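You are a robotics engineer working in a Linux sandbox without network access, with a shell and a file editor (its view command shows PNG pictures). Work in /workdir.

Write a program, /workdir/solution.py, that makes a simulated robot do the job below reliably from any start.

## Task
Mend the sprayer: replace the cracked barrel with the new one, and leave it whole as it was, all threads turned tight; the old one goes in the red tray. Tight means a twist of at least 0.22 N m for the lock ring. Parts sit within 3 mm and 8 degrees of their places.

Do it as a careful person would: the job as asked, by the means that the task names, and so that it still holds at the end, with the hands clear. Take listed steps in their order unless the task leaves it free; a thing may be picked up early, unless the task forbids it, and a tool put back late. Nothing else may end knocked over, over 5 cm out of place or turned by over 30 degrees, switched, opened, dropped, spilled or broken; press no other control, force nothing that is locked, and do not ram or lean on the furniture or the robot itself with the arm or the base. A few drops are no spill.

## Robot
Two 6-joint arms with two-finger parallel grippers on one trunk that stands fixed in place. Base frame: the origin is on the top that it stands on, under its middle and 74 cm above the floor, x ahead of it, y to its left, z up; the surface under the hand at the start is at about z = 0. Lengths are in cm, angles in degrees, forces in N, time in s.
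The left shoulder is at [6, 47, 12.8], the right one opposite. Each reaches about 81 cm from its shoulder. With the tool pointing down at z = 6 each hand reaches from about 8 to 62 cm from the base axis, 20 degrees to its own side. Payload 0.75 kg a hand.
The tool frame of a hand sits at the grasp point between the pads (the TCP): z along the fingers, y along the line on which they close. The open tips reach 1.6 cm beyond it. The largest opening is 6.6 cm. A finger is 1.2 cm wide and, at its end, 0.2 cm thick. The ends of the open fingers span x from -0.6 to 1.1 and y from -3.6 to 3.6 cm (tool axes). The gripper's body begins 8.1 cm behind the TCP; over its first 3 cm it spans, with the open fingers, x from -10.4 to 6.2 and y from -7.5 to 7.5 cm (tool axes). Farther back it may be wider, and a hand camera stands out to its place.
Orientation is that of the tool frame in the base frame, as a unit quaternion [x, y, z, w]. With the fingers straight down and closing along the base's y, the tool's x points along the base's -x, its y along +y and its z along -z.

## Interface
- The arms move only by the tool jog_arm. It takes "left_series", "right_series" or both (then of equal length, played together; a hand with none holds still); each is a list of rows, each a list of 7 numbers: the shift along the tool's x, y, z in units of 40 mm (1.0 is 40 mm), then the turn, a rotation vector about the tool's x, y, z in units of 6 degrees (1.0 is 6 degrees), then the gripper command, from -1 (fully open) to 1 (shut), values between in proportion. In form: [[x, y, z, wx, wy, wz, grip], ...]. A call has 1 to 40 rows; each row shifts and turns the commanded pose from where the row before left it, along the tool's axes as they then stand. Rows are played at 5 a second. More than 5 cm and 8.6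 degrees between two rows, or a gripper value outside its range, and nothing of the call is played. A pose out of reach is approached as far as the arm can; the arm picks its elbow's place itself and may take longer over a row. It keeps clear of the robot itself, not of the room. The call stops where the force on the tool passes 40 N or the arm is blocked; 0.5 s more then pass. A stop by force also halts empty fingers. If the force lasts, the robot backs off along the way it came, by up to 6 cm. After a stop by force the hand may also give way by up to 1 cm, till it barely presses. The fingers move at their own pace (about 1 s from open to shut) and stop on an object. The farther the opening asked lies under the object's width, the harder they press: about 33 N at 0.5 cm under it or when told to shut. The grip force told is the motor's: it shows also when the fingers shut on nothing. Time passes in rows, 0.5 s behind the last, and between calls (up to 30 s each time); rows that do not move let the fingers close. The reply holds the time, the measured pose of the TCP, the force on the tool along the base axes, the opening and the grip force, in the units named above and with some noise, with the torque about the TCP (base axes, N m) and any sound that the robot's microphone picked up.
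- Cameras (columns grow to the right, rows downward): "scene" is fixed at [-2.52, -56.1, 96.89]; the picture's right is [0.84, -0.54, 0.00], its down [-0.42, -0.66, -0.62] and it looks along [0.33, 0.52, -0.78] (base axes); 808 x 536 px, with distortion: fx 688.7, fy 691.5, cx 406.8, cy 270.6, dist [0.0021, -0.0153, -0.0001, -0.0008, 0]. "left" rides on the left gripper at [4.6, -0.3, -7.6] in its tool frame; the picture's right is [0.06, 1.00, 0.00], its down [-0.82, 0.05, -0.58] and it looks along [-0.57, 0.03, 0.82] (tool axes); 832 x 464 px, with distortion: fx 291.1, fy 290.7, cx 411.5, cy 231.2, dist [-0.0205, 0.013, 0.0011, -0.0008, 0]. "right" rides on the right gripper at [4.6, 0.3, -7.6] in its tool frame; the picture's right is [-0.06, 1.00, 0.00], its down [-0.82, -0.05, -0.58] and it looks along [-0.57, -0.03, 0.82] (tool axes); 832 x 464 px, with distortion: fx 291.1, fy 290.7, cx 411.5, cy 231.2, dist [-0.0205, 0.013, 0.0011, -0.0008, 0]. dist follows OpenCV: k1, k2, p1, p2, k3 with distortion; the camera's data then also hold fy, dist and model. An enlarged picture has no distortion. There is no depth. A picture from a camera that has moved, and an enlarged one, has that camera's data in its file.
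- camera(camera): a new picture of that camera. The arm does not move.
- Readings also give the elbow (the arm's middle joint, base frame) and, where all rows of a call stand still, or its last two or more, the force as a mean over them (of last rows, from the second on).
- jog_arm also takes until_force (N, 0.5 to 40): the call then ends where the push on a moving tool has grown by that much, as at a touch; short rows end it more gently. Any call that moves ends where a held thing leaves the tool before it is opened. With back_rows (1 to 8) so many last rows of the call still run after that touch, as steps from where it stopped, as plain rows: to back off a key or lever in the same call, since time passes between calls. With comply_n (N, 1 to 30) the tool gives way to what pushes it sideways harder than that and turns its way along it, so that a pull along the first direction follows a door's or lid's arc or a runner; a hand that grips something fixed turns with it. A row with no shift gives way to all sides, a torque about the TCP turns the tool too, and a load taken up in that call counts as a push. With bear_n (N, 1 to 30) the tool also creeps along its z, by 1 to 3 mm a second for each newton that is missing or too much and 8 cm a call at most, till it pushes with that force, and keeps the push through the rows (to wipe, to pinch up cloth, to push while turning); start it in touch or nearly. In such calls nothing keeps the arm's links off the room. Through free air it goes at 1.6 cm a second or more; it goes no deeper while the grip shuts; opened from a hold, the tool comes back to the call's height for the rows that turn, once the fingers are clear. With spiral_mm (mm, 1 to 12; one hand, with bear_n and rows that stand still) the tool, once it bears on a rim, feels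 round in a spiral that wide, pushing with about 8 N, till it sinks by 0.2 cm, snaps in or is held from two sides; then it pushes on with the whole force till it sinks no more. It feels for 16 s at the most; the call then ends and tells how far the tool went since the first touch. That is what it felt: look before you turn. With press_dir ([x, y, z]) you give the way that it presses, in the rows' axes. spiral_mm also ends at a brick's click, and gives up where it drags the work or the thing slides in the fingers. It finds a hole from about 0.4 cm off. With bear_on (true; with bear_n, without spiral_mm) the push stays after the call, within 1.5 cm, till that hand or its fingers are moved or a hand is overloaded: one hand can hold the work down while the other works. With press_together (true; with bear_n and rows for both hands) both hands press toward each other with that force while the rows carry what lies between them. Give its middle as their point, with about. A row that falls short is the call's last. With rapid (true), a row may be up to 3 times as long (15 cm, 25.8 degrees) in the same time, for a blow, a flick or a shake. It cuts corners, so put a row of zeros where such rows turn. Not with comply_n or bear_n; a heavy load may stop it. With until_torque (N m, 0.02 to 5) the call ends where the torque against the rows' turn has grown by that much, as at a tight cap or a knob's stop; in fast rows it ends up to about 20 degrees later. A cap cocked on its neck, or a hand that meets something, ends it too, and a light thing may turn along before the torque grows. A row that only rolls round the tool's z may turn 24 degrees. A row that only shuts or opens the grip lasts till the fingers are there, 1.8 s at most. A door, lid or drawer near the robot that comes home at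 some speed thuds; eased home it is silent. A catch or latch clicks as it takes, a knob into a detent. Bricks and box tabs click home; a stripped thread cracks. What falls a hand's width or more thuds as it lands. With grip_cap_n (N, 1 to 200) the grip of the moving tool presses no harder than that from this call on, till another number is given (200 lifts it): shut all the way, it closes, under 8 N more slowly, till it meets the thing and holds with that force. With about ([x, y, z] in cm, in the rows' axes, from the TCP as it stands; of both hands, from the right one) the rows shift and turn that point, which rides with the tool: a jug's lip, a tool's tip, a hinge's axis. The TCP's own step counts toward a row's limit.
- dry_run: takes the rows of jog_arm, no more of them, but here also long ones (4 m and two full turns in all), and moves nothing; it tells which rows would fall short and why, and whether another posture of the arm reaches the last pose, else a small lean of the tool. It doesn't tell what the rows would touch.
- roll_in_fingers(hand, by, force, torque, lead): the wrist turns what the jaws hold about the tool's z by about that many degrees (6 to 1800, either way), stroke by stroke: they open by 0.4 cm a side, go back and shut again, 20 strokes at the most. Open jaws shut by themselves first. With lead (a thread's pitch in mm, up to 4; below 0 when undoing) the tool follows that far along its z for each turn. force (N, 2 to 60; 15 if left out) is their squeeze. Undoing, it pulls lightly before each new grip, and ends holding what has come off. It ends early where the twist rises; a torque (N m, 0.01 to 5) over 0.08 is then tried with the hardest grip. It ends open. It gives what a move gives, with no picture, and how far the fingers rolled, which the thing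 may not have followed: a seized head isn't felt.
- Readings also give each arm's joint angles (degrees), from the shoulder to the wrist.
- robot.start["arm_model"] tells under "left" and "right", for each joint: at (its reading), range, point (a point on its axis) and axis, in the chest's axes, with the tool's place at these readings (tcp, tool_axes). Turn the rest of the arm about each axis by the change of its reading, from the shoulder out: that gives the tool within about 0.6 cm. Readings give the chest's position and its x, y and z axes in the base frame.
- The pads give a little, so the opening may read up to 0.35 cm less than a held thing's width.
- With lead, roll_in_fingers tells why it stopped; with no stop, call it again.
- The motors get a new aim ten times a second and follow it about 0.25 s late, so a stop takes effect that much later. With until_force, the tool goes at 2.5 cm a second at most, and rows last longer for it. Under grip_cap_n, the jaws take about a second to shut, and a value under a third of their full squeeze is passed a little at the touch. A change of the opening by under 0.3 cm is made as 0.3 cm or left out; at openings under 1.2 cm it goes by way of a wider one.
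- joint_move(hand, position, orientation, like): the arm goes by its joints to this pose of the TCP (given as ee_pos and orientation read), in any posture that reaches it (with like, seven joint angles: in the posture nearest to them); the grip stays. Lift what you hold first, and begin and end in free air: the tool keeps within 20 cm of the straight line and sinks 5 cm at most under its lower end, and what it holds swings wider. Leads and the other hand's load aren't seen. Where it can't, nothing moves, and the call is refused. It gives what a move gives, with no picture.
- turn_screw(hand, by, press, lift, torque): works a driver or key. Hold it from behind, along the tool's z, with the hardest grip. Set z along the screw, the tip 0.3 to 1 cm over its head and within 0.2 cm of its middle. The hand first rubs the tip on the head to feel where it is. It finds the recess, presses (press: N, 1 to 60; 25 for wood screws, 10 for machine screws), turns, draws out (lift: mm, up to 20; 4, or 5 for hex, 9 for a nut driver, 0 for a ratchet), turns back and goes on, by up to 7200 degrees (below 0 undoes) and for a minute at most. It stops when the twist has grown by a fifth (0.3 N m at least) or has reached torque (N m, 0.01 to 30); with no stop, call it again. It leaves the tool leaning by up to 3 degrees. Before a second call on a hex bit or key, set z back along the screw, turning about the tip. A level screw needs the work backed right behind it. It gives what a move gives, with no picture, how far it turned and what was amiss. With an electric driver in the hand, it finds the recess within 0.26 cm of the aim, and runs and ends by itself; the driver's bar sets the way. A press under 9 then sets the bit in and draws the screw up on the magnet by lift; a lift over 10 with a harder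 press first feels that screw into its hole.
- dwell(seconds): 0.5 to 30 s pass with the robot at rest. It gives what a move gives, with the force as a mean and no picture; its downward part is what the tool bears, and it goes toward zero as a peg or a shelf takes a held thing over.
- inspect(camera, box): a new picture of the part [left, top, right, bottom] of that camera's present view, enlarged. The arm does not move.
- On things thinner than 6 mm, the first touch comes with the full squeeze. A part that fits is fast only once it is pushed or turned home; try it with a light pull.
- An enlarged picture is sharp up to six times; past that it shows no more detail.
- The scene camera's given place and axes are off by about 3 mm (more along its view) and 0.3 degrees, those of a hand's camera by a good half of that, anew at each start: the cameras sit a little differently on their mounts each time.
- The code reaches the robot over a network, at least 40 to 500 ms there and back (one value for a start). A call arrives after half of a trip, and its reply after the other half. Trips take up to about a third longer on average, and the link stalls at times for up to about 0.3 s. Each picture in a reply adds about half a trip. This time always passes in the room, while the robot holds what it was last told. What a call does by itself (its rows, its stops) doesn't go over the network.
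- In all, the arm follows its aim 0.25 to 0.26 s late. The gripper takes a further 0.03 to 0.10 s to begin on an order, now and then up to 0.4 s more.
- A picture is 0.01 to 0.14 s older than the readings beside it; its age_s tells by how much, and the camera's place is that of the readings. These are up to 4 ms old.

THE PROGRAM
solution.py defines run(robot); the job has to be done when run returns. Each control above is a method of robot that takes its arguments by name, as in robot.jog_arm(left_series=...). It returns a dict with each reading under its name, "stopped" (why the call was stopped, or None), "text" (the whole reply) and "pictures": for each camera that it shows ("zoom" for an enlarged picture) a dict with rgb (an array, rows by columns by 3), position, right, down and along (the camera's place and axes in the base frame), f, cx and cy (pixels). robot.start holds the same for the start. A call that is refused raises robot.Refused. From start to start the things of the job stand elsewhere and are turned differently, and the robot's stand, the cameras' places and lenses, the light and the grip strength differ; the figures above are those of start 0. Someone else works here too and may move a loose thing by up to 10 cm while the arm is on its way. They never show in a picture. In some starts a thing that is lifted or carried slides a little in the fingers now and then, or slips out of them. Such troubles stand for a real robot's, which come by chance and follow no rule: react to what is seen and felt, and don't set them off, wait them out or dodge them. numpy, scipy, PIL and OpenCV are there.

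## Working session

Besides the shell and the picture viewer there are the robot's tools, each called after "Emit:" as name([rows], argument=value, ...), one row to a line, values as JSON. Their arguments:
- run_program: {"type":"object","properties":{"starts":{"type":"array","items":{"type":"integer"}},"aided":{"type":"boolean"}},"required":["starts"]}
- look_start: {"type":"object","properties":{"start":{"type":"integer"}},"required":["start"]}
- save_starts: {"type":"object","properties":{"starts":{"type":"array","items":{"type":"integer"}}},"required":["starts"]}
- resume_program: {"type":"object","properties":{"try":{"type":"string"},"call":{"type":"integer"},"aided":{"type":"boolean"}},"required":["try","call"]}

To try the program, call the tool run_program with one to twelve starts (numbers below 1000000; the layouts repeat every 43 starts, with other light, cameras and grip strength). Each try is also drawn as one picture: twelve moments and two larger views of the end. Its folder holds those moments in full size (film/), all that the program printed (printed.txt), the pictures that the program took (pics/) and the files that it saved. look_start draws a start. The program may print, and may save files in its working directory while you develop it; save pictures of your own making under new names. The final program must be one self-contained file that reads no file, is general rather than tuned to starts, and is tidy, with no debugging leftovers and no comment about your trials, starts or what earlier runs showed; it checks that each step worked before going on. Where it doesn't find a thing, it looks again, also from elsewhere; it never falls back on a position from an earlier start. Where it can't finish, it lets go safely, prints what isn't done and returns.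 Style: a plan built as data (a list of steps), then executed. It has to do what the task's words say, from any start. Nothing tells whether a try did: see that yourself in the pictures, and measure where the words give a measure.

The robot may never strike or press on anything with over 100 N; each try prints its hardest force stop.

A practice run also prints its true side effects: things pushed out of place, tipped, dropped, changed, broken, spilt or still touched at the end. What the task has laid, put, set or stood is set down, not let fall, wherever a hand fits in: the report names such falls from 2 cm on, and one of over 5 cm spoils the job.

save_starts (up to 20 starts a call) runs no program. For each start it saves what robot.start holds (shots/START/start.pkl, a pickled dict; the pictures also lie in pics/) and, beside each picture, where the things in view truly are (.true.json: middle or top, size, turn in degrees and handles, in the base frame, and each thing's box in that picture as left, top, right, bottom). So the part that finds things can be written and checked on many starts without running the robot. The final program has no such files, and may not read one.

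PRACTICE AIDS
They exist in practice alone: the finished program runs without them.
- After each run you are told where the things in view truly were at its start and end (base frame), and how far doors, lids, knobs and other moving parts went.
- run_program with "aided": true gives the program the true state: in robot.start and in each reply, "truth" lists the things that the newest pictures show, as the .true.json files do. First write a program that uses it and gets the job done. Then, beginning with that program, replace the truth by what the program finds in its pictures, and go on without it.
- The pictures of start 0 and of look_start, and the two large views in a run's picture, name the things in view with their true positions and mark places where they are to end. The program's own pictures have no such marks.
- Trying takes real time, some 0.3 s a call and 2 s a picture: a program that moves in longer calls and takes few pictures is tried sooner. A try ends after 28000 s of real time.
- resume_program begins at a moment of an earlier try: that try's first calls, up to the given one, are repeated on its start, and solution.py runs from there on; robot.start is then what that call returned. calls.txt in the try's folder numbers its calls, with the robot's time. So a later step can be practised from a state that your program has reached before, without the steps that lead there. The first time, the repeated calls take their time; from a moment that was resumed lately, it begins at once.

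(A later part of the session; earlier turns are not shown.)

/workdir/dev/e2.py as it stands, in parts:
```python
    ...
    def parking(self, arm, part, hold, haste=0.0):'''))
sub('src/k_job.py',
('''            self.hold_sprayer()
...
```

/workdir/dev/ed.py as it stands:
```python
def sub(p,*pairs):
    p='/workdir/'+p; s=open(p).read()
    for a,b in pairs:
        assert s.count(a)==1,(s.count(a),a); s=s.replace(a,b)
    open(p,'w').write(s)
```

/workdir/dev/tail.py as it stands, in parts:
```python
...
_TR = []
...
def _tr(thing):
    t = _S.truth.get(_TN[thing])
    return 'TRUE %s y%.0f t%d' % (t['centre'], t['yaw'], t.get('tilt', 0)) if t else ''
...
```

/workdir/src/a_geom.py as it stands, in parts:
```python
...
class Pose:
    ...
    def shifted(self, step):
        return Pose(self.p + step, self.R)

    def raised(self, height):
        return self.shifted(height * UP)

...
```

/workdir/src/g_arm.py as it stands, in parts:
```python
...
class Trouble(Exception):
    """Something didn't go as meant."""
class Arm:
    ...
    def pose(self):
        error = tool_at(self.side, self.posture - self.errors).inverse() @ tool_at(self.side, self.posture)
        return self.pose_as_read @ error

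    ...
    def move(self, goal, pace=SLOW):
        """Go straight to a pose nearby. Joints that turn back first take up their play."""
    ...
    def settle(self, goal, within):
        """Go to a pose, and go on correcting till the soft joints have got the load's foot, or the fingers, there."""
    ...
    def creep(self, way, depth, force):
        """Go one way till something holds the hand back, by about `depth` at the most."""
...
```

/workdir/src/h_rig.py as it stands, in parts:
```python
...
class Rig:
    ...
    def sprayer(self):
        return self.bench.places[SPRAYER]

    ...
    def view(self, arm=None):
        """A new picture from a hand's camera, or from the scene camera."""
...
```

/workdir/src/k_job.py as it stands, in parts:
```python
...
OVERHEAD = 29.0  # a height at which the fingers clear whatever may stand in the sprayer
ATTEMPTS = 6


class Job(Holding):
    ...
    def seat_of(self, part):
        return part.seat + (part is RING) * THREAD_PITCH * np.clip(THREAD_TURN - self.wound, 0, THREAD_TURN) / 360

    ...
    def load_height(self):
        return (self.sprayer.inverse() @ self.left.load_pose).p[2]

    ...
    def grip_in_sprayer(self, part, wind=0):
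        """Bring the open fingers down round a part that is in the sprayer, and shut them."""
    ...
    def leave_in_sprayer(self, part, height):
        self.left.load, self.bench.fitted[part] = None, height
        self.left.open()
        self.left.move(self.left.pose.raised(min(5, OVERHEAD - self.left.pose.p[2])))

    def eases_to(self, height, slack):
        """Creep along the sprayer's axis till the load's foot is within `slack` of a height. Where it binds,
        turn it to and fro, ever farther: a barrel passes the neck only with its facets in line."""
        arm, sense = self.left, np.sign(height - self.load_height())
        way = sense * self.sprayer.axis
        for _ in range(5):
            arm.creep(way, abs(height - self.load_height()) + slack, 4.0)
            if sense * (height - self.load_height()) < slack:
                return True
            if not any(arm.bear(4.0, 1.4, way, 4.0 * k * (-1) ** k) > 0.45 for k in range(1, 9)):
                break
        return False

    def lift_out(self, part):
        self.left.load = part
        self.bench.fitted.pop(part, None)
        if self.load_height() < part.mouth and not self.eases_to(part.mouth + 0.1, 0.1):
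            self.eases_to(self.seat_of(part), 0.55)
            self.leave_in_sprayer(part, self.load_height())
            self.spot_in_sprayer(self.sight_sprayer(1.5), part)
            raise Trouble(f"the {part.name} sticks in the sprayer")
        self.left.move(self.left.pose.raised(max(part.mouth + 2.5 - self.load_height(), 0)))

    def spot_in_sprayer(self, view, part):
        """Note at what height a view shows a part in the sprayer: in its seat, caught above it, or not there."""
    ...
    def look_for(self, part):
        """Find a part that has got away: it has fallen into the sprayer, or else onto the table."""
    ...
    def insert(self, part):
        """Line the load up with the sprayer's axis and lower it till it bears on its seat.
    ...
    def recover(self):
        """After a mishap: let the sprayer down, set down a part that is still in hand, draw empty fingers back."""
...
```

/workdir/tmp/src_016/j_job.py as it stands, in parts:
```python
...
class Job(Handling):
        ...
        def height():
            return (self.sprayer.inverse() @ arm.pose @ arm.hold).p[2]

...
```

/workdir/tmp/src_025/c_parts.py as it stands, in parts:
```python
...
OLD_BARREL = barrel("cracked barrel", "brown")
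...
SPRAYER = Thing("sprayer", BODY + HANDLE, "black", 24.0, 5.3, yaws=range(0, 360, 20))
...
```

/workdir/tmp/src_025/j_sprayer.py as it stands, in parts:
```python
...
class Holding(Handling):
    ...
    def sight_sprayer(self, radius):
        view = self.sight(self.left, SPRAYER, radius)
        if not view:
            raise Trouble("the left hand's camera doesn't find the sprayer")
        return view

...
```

```bash
cd /workdir; head -20 runs/028_start87/printed.txt | cut -c1-220
```

```text
@@ gripped h 7.05 off [0. 0.] F [ 3.7 -5.7  6. ] yaw 0.0 tw -0.03 w 2.77 Rz 9.16 TRUE [22.3, 8.2, 12.6] y-63 t0 TRUE [22.3, 8.1, 7.9] y-63 t0
@@ start 0 (0, 0) h 7.23 off [-0.06 -0.03] F [ 1.4 -4.6  2.9] yaw 0.0 tw -0.03 w 2.77 Rz 9.16
@@    up h 13.90 off [0.02 0.02] F [-4.9 10.  -6.1] yaw 0.2 tw 0.01 w 2.77 Rz 9.16
@@ start 0 (0.25, 0) h 7.55 off [0.34 0.15] F [-1.5  1.7 -1.3] yaw 0.3 tw -0.00 w 2.77 Rz 9.16
@@    up h 13.84 off [0.49 0.24] F [-5.8 10.9 -6.4] yaw 0.5 tw -0.01 w 2.77 Rz 9.16
@@ start 0 (-0.25, 0) h 7.32 off [-0.37 -0.02] F [ 3.8 -5.9  3.1] yaw -0.3 tw -0.04 w 2.77 Rz 9.16
@@    up h 13.23 off [-0.48  0.11] F [-2.5  6.2 -5.6] yaw -0.4 tw 0.03 w 2.77 Rz 9.21
@@ start 0 (0, 0.25) h 7.40 off [-0.1   0.24] F [-3.5  2.  -2.4] yaw 0.0 tw -0.01 w 2.77 Rz 9.24
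@@    up h 12.06 off [0.41 0.34] F [-3.9  4.4 -7.2] yaw 0.7 tw -0.00 w 2.77 Rz 9.30 TRUE [22.7, 8.5, 17.6] y-62 t1 TRUE [22.6, 8.2, 8.0] y-66 t1
@@ start 0 (0, -0.25) h 7.46 off [ 0.08 -0.33] F [ 5.1 -6.4 -1.8] yaw 0.1 tw -0.01 w 2.77 Rz 9.16
@@    up h 12.01 off [-0.13 -0.39] F [-1.2  4.2 -9.7] yaw 0.3 tw -0.02 w 2.77 Rz 9.33 TRUE [22.0, 7.8, 17.6] y-63 t1 TRUE [21.9, 8.0, 8.5] y-62 t3
@@ start 8 (0, 0) h 7.39 off [-0.18 -0.  ] F [  4.9 -17.2  -1.2] yaw 7.5 tw 0.01 w 2.77 Rz 9.33
@@    up h 13.03 off [0.06 0.36] F [-2.9  1.4 -6.4] yaw 8.2 tw -0.03 w 2.77 Rz 9.33
@@ start 8 (0.25, 0) h 7.36 off [ 0.33 -0.03] F [ 0.3 -2.3 -4.4] yaw 8.2 tw 0.01 w 2.77 Rz 9.31
@@    up h 14.59 off [0.46 0.14] F [-3.5  2.9 -5.4] yaw 8.6 tw 0.01 w 2.77 Rz 9.28
@@    DOWN h 14.26 off [0.4  0.06] F [-1.2  0.6  3.8] yaw 8.5 tw 0.03 w 2.77 Rz 9.19 TRUE [22.6, 8.0, 19.8] y-54 t2 TRUE [22.5, 7.8, 7.9] y-64 t0
@@ start 8 (-0.25, 0) h 7.25 off [-0.22  0.11] F [  7.6 -12.7  15.8] yaw 8.2 tw 0.06 w 2.77 Rz 9.23
@@    up h 7.61 off [-0.77  0.36] F [ -3.4   7.9 -10.8] yaw 7.9 tw 0.04 w 2.77 Rz 9.48 TRUE [21.6, 8.5, 13.3] y-55 t2 TRUE [21.6, 8.4, 8.3] y-64 t0
@@ start 8 (0, 0.25) h 7.26 off [-0.18  0.16] F [  3.3 -15.6   3. ] yaw 7.4 tw -0.18 w 2.77 Rz 9.25
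@@    up h 7.61 off [-0.14  0.45] F [-0.8 -3.9 -9.6] yaw 7.5 tw -0.12 w 2.77 Rz 9.54 TRUE [22.2, 8.5, 13.2] y-56 t2 TRUE [22.2, 8.3, 8.3] y-65 t1
```

```bash
cd /workdir/dev; python3 - <<'E'
from ed import sub
sub('src/k_job.py',("""    def eases_to(self, height, slack):
        \"\"\"Creep along the sprayer's axis till the load's foot is within `slack` of a height. Where it binds,
        turn it to and fro, ever farther: a barrel passes the neck only with its facets in line.\"\"\"
""","""    def eases_to(self, height, slack, turns=8):
        \"\"\"Creep along the sprayer's axis till the load's foot is within `slack` of a height. Where it binds,
        turn it to and fro, ever farther: a barrel enters the neck only with its facets in line.\"\"\"
"""),("> 0.45 for k in range(1, 9)):","> 0.45 for k in range(1, turns + 1)):"),
("""        self.left.load = part
        self.bench.fitted.pop(part, None)
        if self.load_height() < part.mouth and not self.eases_to(part.mouth + 0.1, 0.1):
            self.eases_to(self.seat_of(part), 0.55)
            self.leave_in_sprayer(part, self.load_height())
            self.spot_in_sprayer(self.sight_sprayer(1.5), part)
            raise Trouble(f"the {part.name} sticks in the sprayer")
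        self.left.move(self.left.pose.raised(max(part.mouth + 2.5 - self.load_height(), 0)))
""","""        \"\"\"Draw the gripped part up and out. If it is pulled sideways, its foot may catch under the neck:
        then it is let down a little and tried again from another side.\"\"\"
        arm, start = self.left, self.left.pose
        arm.load = part
        self.bench.fitted.pop(part, None)
        for aside in ASIDES:
            if self.load_height() > part.mouth or self.eases_to(part.mouth + 0.1, 0.1, turns=2):
                return arm.move(arm.pose.raised(max(part.mouth + 2.5 - self.load_height(), 0)))
            arm.creep(-self.sprayer.axis, 1.2, 4.0)
            arm.settle(start.raised(arm.pose.p[2] - start.p[2]).shifted(self.sprayer.R @ aside), 0.1)
        self.eases_to(self.seat_of(part), 0.55, turns=2)
        self.leave_in_sprayer(part, self.load_height())
        self.spot_in_sprayer(self.sight_sprayer(1.5), part)
        raise Trouble(f"the {part.name} sticks in the sprayer")
"""),("ATTEMPTS = 6\n","""ASIDES = [(0.25, 0, 0), (-0.25, 0, 0), (0, 0.3, 0), (0, -0.3, 0), (0.5, 0, 0), (-0.5, 0, 0), (0, 0, 0)]
ATTEMPTS = 6
"""))
E
cat > x29.py <<'E'

def experiment(job):
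    arm, part = job.left, OLD_BARREL
    for off in ((.3, 0), (-.3, 0), (.45, .2), (-.45, -.2), (0, .5), (0, -.5), (.3, -.3), (-.3, .3)):
        try:
            job.grip_in_sprayer(part); arm.load = part
            arm.settle(arm.pose.shifted(job.sprayer.R @ (*off, 0.1)), 0.08)
            n = len(_TR); job.lift_out(part); job.view(arm)
            print('@@', off, ' '.join(('r' if l.split('[')[1].count('.') > 2 else '') + l.split('] ')[1].split()[0] if ' bear ' in l else '|' for l in _TR[n:] if ' bear ' in l or ' settle ' in l), _tr(part)[4:], _tr(SPRAYER)[4:])
            job.insert(part)
        except Trouble as e:
            print('TROUBLE', e); job.recover(); job.look_for(part)
E
python3 build.py resume=27.87,7 upto=7 exp=x29.py
```

```text
resume 027_start87 call 129
2122 lines
```

Emit:
resume_program(try="027_start87", call=129, aided=true)

```text
start 87: the program ran to its end; ended at 716 s after 276 calls; force stops 0; side effects: hs tank is still touched; picture: runs/029_start87/film.png
truly, at the start (base frame, cm): hand sprayer middle [25.2, 6.7, 7.9], turned -67.0 degrees; barrel middle [23.5, -9.2, 5.3], turned 162.0 degrees; dosing cup middle [25.2, 6.8, 18.5], turned -67.0 degrees; lock ring middle [25.2, 6.8, 15.9], turned -67.0 degrees; scrap top [31.3, 32.6, 0.4], turned -97.0 degrees; trap bucket middle [34.4, -40.0, 4.3], turned -90.0 degrees; red tray middle [31.3, 32.6, 1.2], turned -97.0 degrees; lure basket middle [28.9, -57.5, 2.2], turned -90.0 degrees; trap funnel middle [27.9, -25.0, 2.2], turned -90.0 degrees; leaflet middle [58.5, 15.3, 13.3], turned -99.0 degrees; leaflet middle [61.5, -40.0, 13.3], turned -90.0 degrees; trap roof middle [43.4, -25.0, 0.9], turned -90.0 degrees
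truly, at the end (base frame, cm): hand sprayer middle [22.0, 7.6, 7.9], turned -61.0 degrees; barrel middle [11.3, 22.4, 5.3], turned 146.0 degrees; pump plunger middle [33.3, 20.5, 4.5], turned -44.0 degrees; dosing cup middle [31.8, 46.7, 2.1], turned 16.0 degrees; lock ring middle [27.8, 58.7, 1.3], turned 18.0 degrees; cracked barrel middle [21.9, 7.8, 12.6], turned -62.0 degrees; scrap top [31.3, 32.6, 0.4], turned -97.0 degrees; trap funnel middle [27.9, -25.0, 2.2], turned -90.0 degrees; trap roof middle [43.4, -25.0, 0.9], turned -90.0 degrees; red tray middle [31.3, 32.6, 1.2], turned -97.0 degrees; leaflet middle [58.5, 15.3, 13.3], turned -99.0 degrees; trap bucket middle [34.4, -40.0, 4.3], turned -90.0 degrees
@@ (0.3, 0) r4.15 r0.57 r0.05 r0.10 r1.80 | r2.45 r3.52  [22.5, 7.6, 23.7] y-63 t3  [22.3, 7.8, 7.9] y-63 t0
@@ (-0.3, 0) r3.93 r0.17 r0.91 r3.52  [22.3, 8.4, 23.7] y-58 t1  [22.1, 8.0, 8.0] y-63 t1
@@ (0.45, 0.2) r4.60 r0.26 r0.24 r0.18 r1.83 | r1.31 r0.21 r0.21 r0.18 r0.47 | r3.48  [22.7, 8.1, 23.3] y-62 t1  [22.1, 7.7, 7.9] y-61 t0
@@ (-0.45, -0.2) r4.22 r1.62 r3.42  [21.9, 8.2, 23.9] y-60 t1  [21.7, 7.8, 8.0] y-61 t1
@@ (0, 0.5) r4.24 r3.88 r1.25  [23.3, 8.7, 23.8] y-60 t1  [22.6, 7.9, 8.0] y-65 t1
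@@ (0, -0.5) r4.04 r0.15 r0.18 r0.12 r0.02 | r4.90  [22.4, 7.9, 23.2] y-64 t1  [22.1, 7.6, 7.9] y-61 t0
@@ (0.3, -0.3) r4.12 r0.30 r1.17 r3.06  [21.9, 7.5, 24.0] y-57 t1  [21.8, 7.6, 7.9] y-60 t0
@@ (-0.3, 0.3) r4.11 r0.13 r0.09 r1.10 r3.58  [22.2, 8.3, 23.9] y-62 t2  [22.0, 7.7, 8.0] y-61 t1
```

```bash
cd /workdir; grep -E "red tray|work place|slide|STEP" runs/027_start98/trace.txt | cut -c1-170; grep -E "STEP" runs/027_start104/trace.txt | cut -c1-100; sed -n '/=== STEP 11/,/=== STEP 13/p' runs/027_start104/trace.txt | cut -c1-180
```

```text
  0    0.0  === STEP 0 look over the table real 0 s
  2    3.0    hunt red tray q0.92 s1.00 <[28.88 12.5  -0.78] y83 t3.2> 0.5s
  2    3.0   locate red tray m0.92 q0.92 s1.00 [28.94 12.46  0.42] y83.1 t3.2 
  7   20.9   find red tray [L]
  9   24.4    locate red tray m0.93 q0.94 s1.00 [28.49 12.49  0.63] y84.4 t2.2 TRUE [28.0, 12.0, 1.2] y-98 t0
 13   30.8  === STEP 1 choose a place to work real 55 s
 13   30.8  work place <[16.  3.  0.] y-113 t0.0> back 42.52261569504892
 13   30.8  === STEP 2 bring the new barrel within reach real 57 s
 31   72.1  === STEP 3 slide the sprayer there and steady it real 118 s
 32   72.1   work place <[22.  5.  0.] y-113 t0.0> back 42.52261569504892
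 38   86.8   slide <[22.  5.  0.] y-113 t0.0>
 45  100.0  PRINT done: slide the sprayer there and steady it
 45  100.0  === STEP 4 take off the dosing cup real 196 s
 65  139.9  === STEP 5 take out the plunger real 364 s
 85  182.7  === STEP 6 unscrew the lock ring real 501 s
132  281.8  === STEP 7 put the cracked barrel in the red tray real 822 s
147  314.6    locate red tray m0.97 q0.99 s0.61 [28.94 14.31  1.32] y79.2 t1.6 TRUE [28.2, 13.2, 1.2] y-102 t0
148  314.6    locate red tray m0.99 q0.99 s0.61 [28.94 14.31  1.33] y79.2 t1.7 TRUE [28.2, 13.2, 1.2] y-102 t0
154  327.7     find red tray
156  330.4      locate red tray m0.87 q0.87 s0.90 [28.98 13.88  0.74] y79.5 t1.7 TRUE [28.2, 13.2, 1.2] y-102 t0
158  332.8  PRINT done: put the cracked barrel in the red tray
158  332.8  === STEP 8 put in the new barrel real 936 s
182  377.9  === STEP 9 put on the lock ring real 1020 s
202  415.3  === STEP 10 turn the lock ring tight real 1138 s
249  513.1  === STEP 11 put in the plunger real 1437 s
271  557.1  === STEP 12 put on the dosing cup real 1554 s
291  596.7  === STEP 13 slide the sprayer back real 1664 s
293  601.3   locate red tray m0.95 q0.95 s0.92 [29.26 13.31 -0.06] y78.9 t3.0 TRUE [28.2, 13.2, 1.2] y-102 t0
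293  601.3   slide <[30.23 -6.03  0.  ] y-148 t0.0>
300  616.6  PRINT done: slide the sprayer back
300  616.6  === STEP 14 see that the cracked barrel is still in the tray real 1706 s
300  616.6    find red tray
303  623.8     locate red tray m0.89 q0.89 s0.90 [29.19 13.51  0.19] y79.9 t1.0 TRUE [28.2, 13.2, 1.2] y-102 t0
305  626.4  === STEP 15 take the hands clear real 1714 s
  0    0.0  === STEP 0 look over the table real 0 s
 13   30.8  === STEP 1 choose a place to work real 53 s
 13   30.8  === STEP 2 bring the new barrel within reach real 54 s
 30   62.9  === STEP 3 slide the sprayer there and steady it real 107 s
 44   89.3  === STEP 4 take off the dosing cup real 187 s
 62  119.7  === STEP 5 take out the plunger real 298 s
 82  157.6  === STEP 6 unscrew the lock ring real 411 s
128  242.6  === STEP 7 put the cracked barrel in the red tray real 672 s
153  285.6  === STEP 8 put in the new barrel real 765 s
176  329.6  === STEP 9 put on the lock ring real 862 s
196  363.8  === STEP 10 turn the lock ring tight real 958 s
244  445.8  === STEP 11 put in the plunger real 1222 s
310  573.2  === STEP 12 put on the dosing cup real 1547 s
330  606.5  === STEP 13 slide the sprayer back real 1633 s
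340  628.1  === STEP 14 see that the cracked barrel is still in the tray real 1675 s
345  636.2  === STEP 15 take the hands clear real 1683 s
244  445.8  === STEP 11 put in the plunger real 1222 s
244  445.8  install plunger
244  445.8   look_for plunger
244  445.8   bring plunger
244  445.8   hold_sprayer
244  445.8   pick_up L plunger <[35.84 22.93 -0.36] y-30 t0.0> <[0.15 0.   9.  ] y180 t180.0>
245  449.4    travel L <[35.97 22.85 15.64] y150 t180.0> off [-0.03 -0.14  0.05] 1.1 q [-38.   6.  96.  -1.  78.  -9.]
246  449.4    locate plunger m0.98 q1.00 s1.00 [35.82 22.94  4.14] y-29.7 t0.7 TRUE [34.8, 22.7, 4.5] y-42 t0
248  452.6    settle L 1 calls off [-0.04 -0.01  0.02] 0.2
249  452.6    locate plunger m0.99 q1.00 s1.00 [35.85 22.96  4.27] y-29.7 t0.4 TRUE [34.8, 22.7, 4.5] y-42 t0
251  455.6    settle L 1 calls off [0.04 0.07 0.02] 0.3
252  457.2    shut L [200] None [36.   22.98  8.71] w2.69 F[ 3.1 -0.6  6.3] tw-0.02 q6 -9.5
253  459.0   insert plunger
254  463.7    travel L <[14.54  2.71 29.4 ] y100 t179.4> off [-0.37  0.18  0.63] 1.7 q [-80.  23.  43.   1. 113.   0.]
255  463.7    locate sprayer m0.96 q0.96 s0.69 [14.42  2.97  7.94] y-95.0 t0.5 TRUE [13.5, 2.4, 7.9] y-94 t0
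255  463.7    hold q0.85 s0.70 /10 foot [ 0.23 -0.1   8.75] axis [ -0.87   1.49 -57.27] mid [14.24  3.03 25.78] TRUE [13.2, 2.6, 25.8] y-92 t0 h 21.24
257  467.0    settle L 2 calls off [ 0.03  0.02 -0.04] 0.1
258  467.0    locate sprayer m0.95 q0.95 s0.70 [14.44  2.97  7.94] y-95.0 t0.5 TRUE [13.5, 2.4, 7.9] y-94 t0
258  467.0    hold q0.83 s0.71 /10 foot [ 0.27 -0.11  8.84] axis [ -1.52   1.41 -57.26] mid [14.53  2.95 24.11] TRUE [13.5, 2.5, 24.3] y-92 t0 h 19.57
259  468.9    settle L 1 calls off [ 0.01 -0.01  0.09] 0.2
259  468.9    eases_to 10.90 0.55
261  474.4     bear L [4.00 4.00] 4.34 [14.41  3.05 23.13] w2.69 F[  2.8 -16.8   4.8] tw-0.01 q6 0.9
262  478.6     bear L [4.00 3.62] 2.77 [14.33  3.23 20.37] w2.69 F[  3.2 -12.9   7.7] tw-0.02 q6 0.9
263  481.0     bear L [4.00 1.89] 0.02 [14.32  3.22 20.34] w2.69 F[  2.8 -11.6  10.2] tw0.01 q6 0.8
264  483.1     bear L [4.00 1.40 -4.00] 0.01 [14.3   3.21 20.33] w2.69 F[  2.3 -10.9   5.8] tw-0.03 q6 -3.0
265  485.1     bear L [4.00 1.40 8.00] 0.11 [14.3   3.12 20.22] w2.69 F[ 1.8 -6.   5.8] tw0.03 q6 4.5
266  487.1     bear L [4.00 1.40 -12.00] 0.04 [14.35  3.14 20.18] w2.69 F[  3.2 -13.3  12.2] tw-0.03 q6 -6.9
267  489.1     bear L [4.00 1.40 16.00] 0.03 [14.28  3.15 20.15] w2.69 F[ 0.3 -6.4  2.8] tw0.01 q6 8.4
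268  491.2     bear L [4.00 1.40 -20.00] 0.11 [14.4   3.16 20.04] w2.69 F[ 1.3 -8.1  7.1] tw-0.01 q6 -11.1
269  493.2     bear L [4.00 1.40 24.00] 0.27 [14.24  3.17 19.76] w2.69 F[ 1.1 -6.   4.5] tw0.00 q6 12.6
270  495.2     bear L [4.00 1.40 -28.00] -0.00 [14.31  3.23 19.77] w2.69 F[ 1.6 -7.4  9.4] tw-0.03 q6 -14.8
271  497.3     bear L [4.00 1.40 32.00] -0.01 [14.18  3.22 19.78] w2.69 F[ 0.2 -3.   5.7] tw0.06 q6 16.3
271  497.3    lift_out plunger
271  497.3     eases_to 18.00 0.10
273  503.1      bear L [4.00 4.00] 4.75 [14.2   3.2  24.53] w2.69 F[-2.8 13.  -7.4] tw-0.00 q6 16.8
274  506.2      bear L [4.00 2.53] 2.80 [14.31  2.92 27.33] w2.69 F[-1.7  9.5 -6.2] tw-0.00 q6 16.9
276  509.1    travel L <[14.41  2.92 29.28] y100 t178.4> off [0.02 0.02 0.02] 0.1 q [-80.  21.  48.   1. 110.   1.]
277  509.1    locate sprayer m0.97 q0.97 s0.71 [14.4   3.01  7.97] y-94.9 t0.2 TRUE [13.5, 2.4, 7.9] y-94 t0
277  509.1    hold q0.87 s0.69 /10 foot [ 0.33 -0.    8.7 ] axis [ -1.92   0.74 -57.26] mid [14.55  3.06 25.1 ] TRUE [13.5, 2.6, 25.1] y-91 t1 h 20.53
279  512.0    settle L 2 calls off [ 0.01 -0.05 -0.07] 0.4
280  512.0    locate sprayer m0.96 q0.96 s0.71 [14.42  3.01  7.94] y-94.8 t0.3 TRUE [13.5, 2.4, 7.9] y-94 t0
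280  512.0    hold q0.85 s0.70 /1 foot [0.37 0.02 8.76] axis [ -2.18   0.61 -57.26] mid [14.41  3.09 24.14] TRUE [13.3, 2.6, 24.2] y-91 t1 h 19.60
282  514.6    settle L 2 calls off [0.04 0.04 0.09] 0.1
282  514.6    eases_to 10.90 0.55
284  520.1     bear L [4.00 4.00] 4.23 [14.33  3.19 23.1 ] w2.69 F[  3.1 -16.    4.6] tw0.05 q6 0.6
285  524.3     bear L [4.00 3.69] 2.72 [14.23  3.33 20.38] w2.69 F[ 2.6 -9.9  5.7] tw0.01 q6 0.6
286  526.7     bear L [4.00 1.99] 0.01 [14.23  3.34 20.37] w2.69 F[ 2.7 -9.5  6.8] tw0.01 q6 0.6
287  528.7     bear L [4.00 1.40 -4.00] 0.06 [14.25  3.32 20.31] w2.69 F[  3.8 -11.4   8.6] tw-0.01 q6 -3.2
288  530.8     bear L [4.00 1.40 8.00] 0.01 [14.22  3.31 20.3 ] w2.69 F[ 0.7 -5.9  4.8] tw0.02 q6 4.5
289  532.8     bear L [4.00 1.40 -12.00] 0.09 [14.29  3.28 20.21] w2.69 F[ 2.9 -8.7  7.7] tw-0.02 q6 -7.5
290  534.9     bear L [4.00 1.40 16.00] 0.01 [14.22  3.27 20.2 ] w2.69 F[ 1.6 -6.2  4.3] tw0.02 q6 8.3
291  536.9     bear L [4.00 1.40 -20.00] 0.02 [14.28  3.3  20.18] w2.69 F[ 2.3 -6.3  7. ] tw-0.02 q6 -11.3
292  538.9     bear L [4.00 1.40 24.00] 0.06 [14.19  3.25 20.12] w2.69 F[ 1.9 -6.4  5.2] tw0.02 q6 12.3
293  541.0     bear L [4.00 1.40 -28.00] 0.09 [14.3   3.23 20.03] w2.69 F[ 2.5 -8.9  7.8] tw-0.02 q6 -15.6
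294  543.0     bear L [4.00 1.40 32.00] 0.26 [14.16  3.24 19.78] w2.69 F[  3.1 -11.5   8. ] tw0.02 q6 16.2
294  543.0    lift_out plunger
294  543.0     eases_to 18.00 0.10
296  548.8      bear L [4.00 4.00] 4.87 [14.11  3.35 24.88] w2.69 F[-1.9 12.3 -6.4] tw0.03 q6 16.5
297  551.9      bear L [4.00 2.40] 2.81 [14.13  3.13 27.69] w2.69 F[-1.8 12.6 -8.2] tw0.02 q6 16.5
299  554.7    travel L <[14.41  2.88 29.2 ] y100 t178.0> off [-0.11 -0.06  0.06] 0.2 q [-80.  21.  49.   0. 108.   0.]
300  554.7    locate sprayer m0.95 q0.95 s0.72 [14.32  3.01  7.99] y-94.7 t0.1 TRUE [13.4, 2.4, 7.9] y-94 t0
300  554.7    hold q0.88 s0.70 /1 foot [0.41 0.07 8.7 ] axis [ -2.58   0.08 -57.24] mid [14.39  2.89 25.06] TRUE [13.4, 2.5, 25.1] y-90 t1 h 20.47
301  556.4    settle L 1 calls off [ 0.01 -0.12 -0.44] 0.7
302  556.4    locate sprayer m0.96 q0.96 s0.70 [14.35  3.    7.95] y-94.6 t0.1 TRUE [13.4, 2.4, 7.9] y-94 t0
302  556.4    hold q0.84 s0.72 /10 foot [0.36 0.06 8.77] axis [ -2.49   0.03 -57.25] mid [14.37  2.88 23.79] TRUE [13.3, 2.4, 23.9] y-90 t0 h 19.24
303  558.0    settle L 1 calls off [0.07 0.02 0.02] 0.4
303  558.0    eases_to 10.90 0.55
305  563.5     bear L [4.00 4.00] 4.61 [14.37  3.16 22.7 ] w2.69 F[  2.7 -15.2   6.1] tw0.02 q6 0.7
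306  567.5     bear L [4.00 3.41] 2.45 [14.35  3.29 20.26] w2.69 F[  2.8 -13.8   7.8] tw0.05 q6 0.9
307  570.0     bear L [4.00 1.88] 0.02 [14.35  3.29 20.24] w2.69 F[ 1.6 -6.7  4.4] tw-0.00 q6 0.9
308  571.2    open L [] None [14.34  3.37 20.09] w6.58 F[ 1.5 -5.3  2.3] tw-0.03 q6 0.9
310  573.2   locate sprayer m0.92 q0.92 s0.91 [14.35  2.95  7.95] y-94.7 t0.4 TRUE [13.4, 2.4, 7.9] y-94 t0
310  573.2   spot plunger 10.9 q1.00 h11.13 t3; q1.00 h11.20 t3; q1.00 h11.26 t4; q1.00 h11.36 t4; q0.18 h14.19 t1; q0.21 h14.94 t0; q0.18 h15.50 t2; q0.19 h16.32 t2; q0.18 h17.45 
310  573.2  PRINT done: put in the plunger
310  573.2  === STEP 12 put on the dosing cup real 1547 s
310  573.2  install dosing cup
310  573.2   look_for dosing cup
310  573.2   bring dosing cup
310  573.2   hold_sprayer
310  573.2   pick_up L dosing cup <[27.95 32.93  0.01] y-30 t0.0> <[0.15 0.   2.7 ] y180 t180.0>
311  577.4    travel L <[28.08 32.86  9.71] y150 t180.0> off [-0.19 -0.45 -0.15] 0.6 q [-33. -12. 129.  -1.  63.  -3.]
312  577.4    locate dosing cup m0.98 q0.99 s1.00 [27.95 32.96  2.04] y-29.7 t0.8 TRUE [26.9, 32.7, 2.1] y-45 t0
314  580.6    settle L 1 calls off [-0.03  0.07 -0.08] 0.5
315  580.6    locate dosing cup m0.89 q0.90 s1.00 [28.01 32.95  2.06] y-29.7 t0.9 TRUE [26.9, 32.7, 2.1] y-45 t0
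317  583.6    settle L 1 calls off [-0.02 -0.02  0.  ] 0.6
318  586.2    shut L [10] None [28.04 32.87  2.55] w4.62 F[ 1.4 -0.4  1.8] tw-0.05 q6 -3.5
319  588.0   insert dosing cup
320  592.7    travel L <[14.46  2.83 25.15] y100 t179.6> off [-0.14  0.16  0.22] 1.2 q [-80.  19.  59.   1. 102.   0.]
321  592.7    locate sprayer m0.83 q0.97 s0.46 [14.37  2.91  7.94] y-94.4 t0.5 TRUE [13.4, 2.4, 7.9] y-94 t0
321  592.7    hold q0.96 s0.65 /1 foot [0.02 0.1  2.48] axis [ -0.56   0.67 -57.29] mid [14.45  3.02 24.94] TRUE [13.4, 2.6, 24.8] y-95 t1 h 22.85
322  594.3    settle L 1 calls off [ 0.08 -0.08 -0.36] 0.4
323  594.3    locate sprayer m0.83 q0.92 s0.50 [14.36  2.93  7.95] y-94.5 t0.4 TRUE [13.4, 2.4, 7.9] y-94 t0
323  594.3    hold q0.96 s0.66 /1 foot [0.09 0.04 2.51] axis [ -0.73   0.71 -57.29] mid [14.52  2.96 23.4 ] TRUE [13.4, 2.5, 23.3] y-95 t0 h 21.30
324  596.0    settle L 1 calls off [ 0.02 -0.04 -0.11] 0.2
324  596.0    eases_to 16.50 0.55
326  601.2     bear L [4.00 3.96] 3.67 [14.32  3.09 19.28] w4.65 F[  3.6 -11.4   7.2] tw-0.03 q6 0.1
327  603.5     bear L [4.00 1.67] 0.00 [14.31  3.1  19.28] w4.65 F[  2.4 -11.4   9. ] tw-0.05 q6 0.1
328  604.5    open L [] None [14.28  3.19 19.21] w6.58 F[ 0.  -2.6  1.3] tw0.02 q6 -0.0
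330  606.5   locate sprayer m0.77 q0.77 s0.92 [14.36  2.89  8.03] y-94.9 t1.2 TRUE [13.4, 2.4, 7.9] y-94 t0
330  606.5   spot dosing cup 16.5 q0.94 h16.62 t4; q0.93 h16.65 t4; q0.84 h16.78 t3; q0.54 h18.20 t6; q0.42 h19.32 t5; TRUE [13.3, 2.8, 18.8] y-95 t6
330  606.5  PRINT done: put on the dosing cup
330  606.5  === STEP 13 slide the sprayer back real 1633 s
```

```bash
cd /workdir/dev && ls . src && wc -l src/*.py && cat src/k_job.py
```

```text
.:
__pycache__
build.py
cam.py
cl.py
ds.py
ds2.py
dsl.py
e1.py
e2.py
e3.py
e4.py
e5.py
ed.py
fits.py
kin.py
leaf.py
lib0.py
load.py
mock.py
r1.py
r10.py
r11.py
r12.py
r13.py
r14.py
r15.py
r16.py
r17.py
r18.py
r19.py
r2.py
r20.py
r21.py
r22.py
r23.py
r24.py
r25.py
r26.py
r3.py
r4.py
r5.py
r6.py
r7.py
r8.py
r9.py
show.py
t1.py
t10.py
t11.py
t12.py
t13.py
t14.py
t2.py
t20.py
t21.py
t22.py
t23.py
t24.py
t3.py
t4.py
t5.py
t6.py
t7.py
t8.py
t9.py
tail.py
tune.py
x20.py
x22.py
x26.py
x28.py
x29.pyls: cannot access 'src': No such file or directory
```

```bash
cd /workdir/dev && cat src/j_sprayer.py src/i_handling.py
```

```text
cat: src/j_sprayer.py: No such file or directory
cat: src/i_handling.py: No such file or directory
```

```bash
cd /workdir && ls . src && wc -l src/*.py && cat src/k_job.py
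```

```text
.:
dev
pics
runs
shots
solution.py
src
start0
tmp
tools_sheet.py

src:
a_geom.py
b_shapes.py
c_parts.py
d_vision.py
e_kin.py
f_bench.py
g_arm.py
h_rig.py
i_handling.py
j_sprayer.py
k_job.py
  118 src/a_geom.py
   94 src/b_shapes.py
  143 src/c_parts.py
  209 src/d_vision.py
  139 src/e_kin.py
  163 src/f_bench.py
  180 src/g_arm.py
  224 src/h_rig.py
  160 src/i_handling.py
  191 src/j_sprayer.py
  359 src/k_job.py
 1980 total


# ---------------------------------------------------------------- the job

WIND, STROKE = 150, 280  # how far the wrist is wound back for a stroke of the ring, and the stroke
COCKED_BEFORE = 420  # a ring that binds before it has turned so far is cocked on its thread
TIGHT_TWIST, BINDING_TWIST = 0.33, 0.18  # N m, over the wrist's own friction
OVERHEAD = 29.0  # a height at which the fingers clear whatever may stand in the sprayer
ASIDES = [(0.25, 0, 0), (-0.25, 0, 0), (0, 0.3, 0), (0, -0.3, 0), (0.5, 0, 0), (-0.5, 0, 0), (0, 0, 0)]
ATTEMPTS = 6


class Job(Holding):
    """Taking the pump apart and putting it together, with the left hand from above.
    Each step begins with no part in hand, and may be begun again after a mishap."""

    wound = THREAD_TURN  # how far the lock ring is on its thread

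    def seat_of(self, part):
        return part.seat + (part is RING) * THREAD_PITCH * np.clip(THREAD_TURN - self.wound, 0, THREAD_TURN) / 360

    def in_line(self, height, wind=0):
        """A part's pose on the sprayer's axis. Unless the wrist is to be wound, it is always turned the same way
        to the sprayer, with the fingers square on a barrel's facets."""
        heading = bearing(self.work_place.p - self.left.shoulder)
        square = ((heading - self.work_place.yaw) // FACET + 0.5) * FACET
        return (self.sprayer @ Pose(height * UP)).turned(heading + wind - self.sprayer.yaw if wind else square)

    def load_height(self):
        return (self.sprayer.inverse() @ self.left.load_pose).p[2]

    def come_over(self, pose):
        """Bring the left hand over the sprayer and see that it stands square on its foot."""
        self.travel(self.left, pose)
        view = self.sight_sprayer(2.0)
        if self.sprayer.tilt > 1.5 or self.sprayer.p[2] > 0.35:
            self.stand_afresh()
            view = self.sight_sprayer(1.5)
        return view

    def grip_in_sprayer(self, part, wind=0):
        """Bring the open fingers down round a part that is in the sprayer, and shut them."""
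        def goal():
            return self.in_line(self.bench.fitted[part], wind) @ grasp

        self.hold_sprayer()
        arm, top = self.left, max(height + each.height for each, height in self.bench.fitted.items())
        grasp = part.grasp().shifted(-part.grasp().p * (1, 1, 0) * (part is RING))
        over = top + 2.4 - goal().p[2]
        arm.opening = OPEN
        self.come_over(goal().raised(over + 1.5))
        arm.move(goal().raised(over))
        self.sight_sprayer(0.8)
        arm.move(goal().raised(1.0))
        arm.settle(goal(), 0.2)
        height = self.bench.fitted.pop(part)  # if the fingers miss it, it has to be looked for
        self.close_on(arm, part, grasp)
        self.bench.fitted[part] = height

    def leave_in_sprayer(self, part, height):
        self.left.load, self.bench.fitted[part] = None, height
        self.left.open()
        self.left.move(self.left.pose.raised(min(5, OVERHEAD - self.left.pose.p[2])))

    def eases_to(self, height, slack, turns=8):
        """Creep along the sprayer's axis till the load's foot is within `slack` of a height. Where it binds,
        turn it to and fro, ever farther: a barrel enters the neck only with its facets in line."""
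        arm, sense = self.left, np.sign(height - self.load_height())
        way = sense * self.sprayer.axis
        for _ in range(5):
            arm.creep(way, abs(height - self.load_height()) + slack, 4.0)
            if sense * (height - self.load_height()) < slack:
                return True
            if not any(arm.bear(4.0, 1.4, way, 4.0 * k * (-1) ** k) > 0.45 for k in range(1, turns + 1)):
                break
        return False

    def lift_out(self, part):
        """Draw the gripped part up and out. If it is pulled sideways, its foot may catch under the neck:
        then it is let down a little and tried again from another side."""
        arm, start = self.left, self.left.pose
        arm.load = part
        self.bench.fitted.pop(part, None)
        for aside in ASIDES:
            if self.load_height() > part.mouth or self.eases_to(part.mouth + 0.1, 0.1, turns=2):
                return arm.move(arm.pose.raised(max(part.mouth + 2.5 - self.load_height(), 0)))
            arm.creep(-self.sprayer.axis, 1.2, 4.0)
            arm.settle(start.raised(arm.pose.p[2] - start.p[2]).shifted(self.sprayer.R @ aside), 0.1)
        self.eases_to(self.seat_of(part), 0.55, turns=2)
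        self.leave_in_sprayer(part, self.load_height())
        self.spot_in_sprayer(self.sight_sprayer(1.5), part)
        raise Trouble(f"the {part.name} sticks in the sprayer")

    def spot_in_sprayer(self, view, part):
        """Note at what height a view shows a part in the sprayer: in its seat, caught above it, or not there."""
        self.bench.fitted.pop(part, None)
        fits, seat = [], self.seat_of(part)
        for height in np.arange(seat, part.mouth + 0.5, 0.8):
            guess = self.sprayer @ Pose(height * UP)
            fit = fit_outline(view, part.shape, guess, guess(part.middle), (0.2, 0.3, 3, 0.1), 0.6, self.bench.placed())
            middle = self.sprayer.inverse()(fit.pose(part.middle)) - part.middle
            if fit.quality > 0.7 and length(middle[:2]) < 0.8:
                seated = abs(middle[2] - seat) < 0.3 + 0.035 * part.height and fit.pose.tilt < 6
                fits.append((fit.quality + 0.1 * seated, seat if seated else middle[2]))
        if fits:
            self.bench.fitted[part] = max(fits)[1]

    def look_for(self, part):
        """Find a part that has got away: it has fallen into the sprayer, or else onto the table."""
        if part not in self.bench.fitted and part not in self.bench.places:
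            if length((self.bench.lost.get(part, self.sprayer).p - self.sprayer.p)[:2]) < 9:
                self.hold_sprayer()
                self.spot_in_sprayer(self.come_over(self.in_line(part.mouth + 2) @ part.grasp()), part)
            if part not in self.bench.fitted:
                self.find(part)

    def draw_out(self, part):
        self.grip_in_sprayer(part)
        self.lift_out(part)

    def remove(self, part):
        self.look_for(part)
        if part in self.bench.fitted:
            self.draw_out(part)
            self.park(self.left)

    def turn_ring(self, angle, rate, **options):
        """Returns whether a stop on torque came."""
        start = self.left.posture[5]
        try:
            return self.left.roll(angle, rate, **options)
        finally:
            self.wound += self.left.posture[5] - start
            self.bench.fitted[RING] = self.seat_of(RING)

    def wind_back(self, sense):
        self.left.roll(-sense * WIND - self.left.posture[5])

    def ring_comes_off(self):
        """Lift the gripped ring a little and see whether it comes by itself. If not, let it down again."""
        arm, start = self.left, self.left.pose
        arm.load, height = RING, self.bench.fitted.pop(RING)
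        arm.move(start.raised(1.8).turned(STROKE - 2 * WIND), CREEP)
        self.check_hold(arm, self.sight_sprayer(1.5), free=False)
        if self.load_height() > height + 0.6:
            return True
        arm.move(Pose(start.p, arm.pose.R), CREEP)
        return False

    def unscrew(self):
        self.look_for(RING)
        while RING in self.bench.fitted:
            if self.wound < -3 * STROKE:
                self.wound = 0
                raise Trouble("the lock ring doesn't come off")
            self.grip_in_sprayer(RING, -WIND)
            self.turn_ring(-30, 3.0)
            self.turn_ring(30 - STROKE, 14.0)
            if self.wound < -60 and self.ring_comes_off():
                self.lift_out(RING)
                return self.park(self.left)
            self.leave_in_sprayer(RING, self.seat_of(RING))
            self.wind_back(-1)

    def place_in_tray(self, arm, part, hold):
        """Where in the tray an arm can best stand a part: (rating, pose)."""
        cases = list(itertools.product((0, -1.5, 1.5), (0, -3.5, 3.5), range(0, 360, 30)))
        places = [self.bench.places[TRAY] @ standing(*case, TRAY_FLOOR) for case in cases]
        return self.ways_down(arm, part, hold, places, [0.2 * length(case[:2]) for case in cases], into=TRAY)

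    def put_in_tray(self, arm):
        for _ in range(3):
            tray = self.bench.places[TRAY]
            rating, place = self.place_in_tray(arm, arm.load, arm.hold)
            if not np.isfinite(rating):
                break
            self.travel(arm, (place @ arm.hold.inverse()).raised(6))
            view = self.watch(arm, TRAY, 3.0)
            if not view:
                self.find(TRAY, [arm])
            elif length((self.bench.places[TRAY].p - tray.p)[:2]) < 2:
                self.check_hold(arm, view)
                return self.set_down(arm, place.shifted((self.bench.places[TRAY].p - tray.p) * (1, 1, 0)))
        raise Trouble(f"the {arm.side} hand doesn't get to the tray")

    def is_in_tray(self, part):
        self.find(TRAY)
        self.find(part)
        middle = self.bench.places[TRAY].inverse()(self.bench.places[part](part.middle))
        return (np.abs(middle) < (3.8, 6.3, 6.8)).all()

    def keep_in_tray(self, part):
        for _ in range(3):
            if self.is_in_tray(part):
                return
            self.put_in_tray(self.take_for(part, self.place_in_tray))
        raise Trouble(f"the {part.name} doesn't stay in the tray")

    def discard(self, part):
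        self.look_for(part)
        if part in self.bench.fitted:
            self.draw_out(part)
            self.put_in_tray(self.left)
        self.keep_in_tray(part)

    def insert(self, part):
        """Line the load up with the sprayer's axis and lower it till it bears on its seat.
        Where it lands higher, try again a little aside."""
        def goal(height):
            return self.in_line(height).shifted(aside) @ arm.hold.inverse()

        arm, seat = self.left, self.seat_of(part)
        for count in range(5):
            aside = spin(137 * count) @ (0.06 * count, 0, 0)
            self.check_hold(arm, self.come_over(goal(part.mouth + 2.5)))
            arm.settle(goal(part.mouth + 1.8), 0.3)
            self.check_hold(arm, self.sight_sprayer(0.6))
            arm.settle(goal(part.mouth + 0.9), 0.13)
            if self.eases_to(seat, 0.55):
                return self.leave_in_sprayer(part, seat)
            self.lift_out(part)
        raise Trouble(f"the {part.name} doesn't go in")

    def take_from_table(self, part):
        self.bring(part)
        self.hold_sprayer()
        rating, *way = best_way(self.grasps(self.left, part, [0]))
        if not np.isfinite(rating):
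            self.let_go_of_sprayer()
            raise Trouble(f"the right hand is in the way of the {part.name}")
        self.pick_up(self.left, part, *way)

    def install(self, part):
        self.look_for(part)
        if part not in self.bench.fitted:
            self.take_from_table(part)
        elif self.bench.fitted[part] != self.seat_of(part):
            self.draw_out(part)
        else:
            return
        self.insert(part)
        self.spot_in_sprayer(self.sight_sprayer(0.8), part)
        if self.bench.fitted.get(part) != self.seat_of(part):
            raise Trouble(f"the {part.name} isn't in its seat")

    def resists(self, twist):
        """Turn the ring on by single degrees to see whether its twist rises so far."""
        for _ in range(35):
            self.turn_ring(1.0, 1.0)
            if self.left.twist > twist:
                return True
        return False

    def tightening_stroke(self, frictions):
        """Turn the ring on, pressing it onto its thread at first, later slowly.
        Returns whether it has come to a stop."""
        arm = self.left
        while arm.posture[5] < STROKE - WIND - 10:
            early, left = self.wound < COCKED_BEFORE, STROKE - WIND - arm.posture[5]
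            if early:
                stopped = self.turn_ring(min(left, 70), 10.0, until_torque=0.14, bear_n=3.0)
            else:
                stopped = self.turn_ring(min(left, 45), 3.0, until_torque=0.12)
            friction = np.median(frictions) if frictions else 0.1
            if not stopped and arm.twist < friction + 0.15:
                frictions.append(arm.twist)
            elif self.resists(friction + (BINDING_TWIST if early else TIGHT_TWIST)):
                return True
        return False

    def tighten(self):
        self.install(RING)
        self.wound, frictions = max(self.wound, 0), []
        while self.wound < THREAD_TURN + 2 * STROKE:
            self.grip_in_sprayer(RING, WIND)
            stopped = self.tightening_stroke(frictions)
            self.leave_in_sprayer(RING, self.seat_of(RING))
            if stopped and self.wound > COCKED_BEFORE:
                return
            if stopped:
                break
            self.wind_back(1)
        self.wound = min(self.wound, THREAD_TURN)
        self.unscrew()
        raise Trouble("the lock ring didn't run true on its thread")

    def stand_clear(self):
        for arm in self.arms:
            self.go_home(arm)

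    def recover(self):
        """After a mishap: let the sprayer down, set down a part that is still in hand, draw empty fingers back."""
        if self.right.load is SPRAYER and self.right.pose.gap(self.steadying)[0] > 2:
            self.right.move(self.steadying)
        for arm in self.arms:
            over_sprayer = arm is self.left and self.work_place and length((arm.pose.p - self.sprayer.p)[:2]) < 5
            if arm.holds_part:
                if over_sprayer:
                    self.lift_out(arm.load)
                arm.move(arm.pose.raised(max(3 - arm.load_pose.p[2], 0)))
                self.overlook()
                self.park(arm, haste=0.1)
            elif arm.load is not SPRAYER or not arm.grips(HANDLE_WIDTH):
                if isinstance(arm.load, Part):
                    self.bench.lost[arm.load] = arm.load_pose
                arm.load = None
                arm.open()
                if over_sprayer or arm.pose.p[2] < 21:
                    arm.move(arm.pose.backed(OVERHEAD - arm.pose.p[2] if over_sprayer else 5))
        if self.right.load is not SPRAYER:
            self.find(SPRAYER)

    def give_up(self):
        for step in (self.recover, self.let_go_of_sprayer, self.stand_clear):
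            try:
                step()
            except Exception as trouble:
                print("while letting go:", trouble)


PLAN = [
    ("look over the table", Job.survey),
    ("choose a place to work", Job.choose_work_place),
    ("bring the new barrel within reach", Job.bring, NEW_BARREL),
    ("slide the sprayer there and steady it", Job.hold_sprayer),
    ("take off the dosing cup", Job.remove, CUP),
    ("take out the plunger", Job.remove, PLUNGER),
    ("unscrew the lock ring", Job.unscrew),
    ("put the cracked barrel in the red tray", Job.discard, OLD_BARREL),
    ("put in the new barrel", Job.install, NEW_BARREL),
    ("put on the lock ring", Job.install, RING),
    ("turn the lock ring tight", Job.tighten),
    ("put in the plunger", Job.install, PLUNGER),
    ("put on the dosing cup", Job.install, CUP),
    ("slide the sprayer back", Job.put_sprayer_back),
    ("see that the cracked barrel is still in the tray", Job.keep_in_tray, OLD_BARREL),
    ("take the hands clear", Job.stand_clear),
]


def carry_out(job, steps):
    for index, (name, action, *arguments) in enumerate(steps):
        for attempt in range(ATTEMPTS):
            try:
                if attempt:
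                    job.recover()
                action(job, *arguments)
                break
            except Exception as trouble:
                print(f"{name}: {trouble}")
        else:
            job.give_up()
            print("not done:", "; ".join(step[0] for step in steps[index:]))
            return
        print("done:", name)


def run(robot):
    carry_out(Job(robot), PLAN)
```

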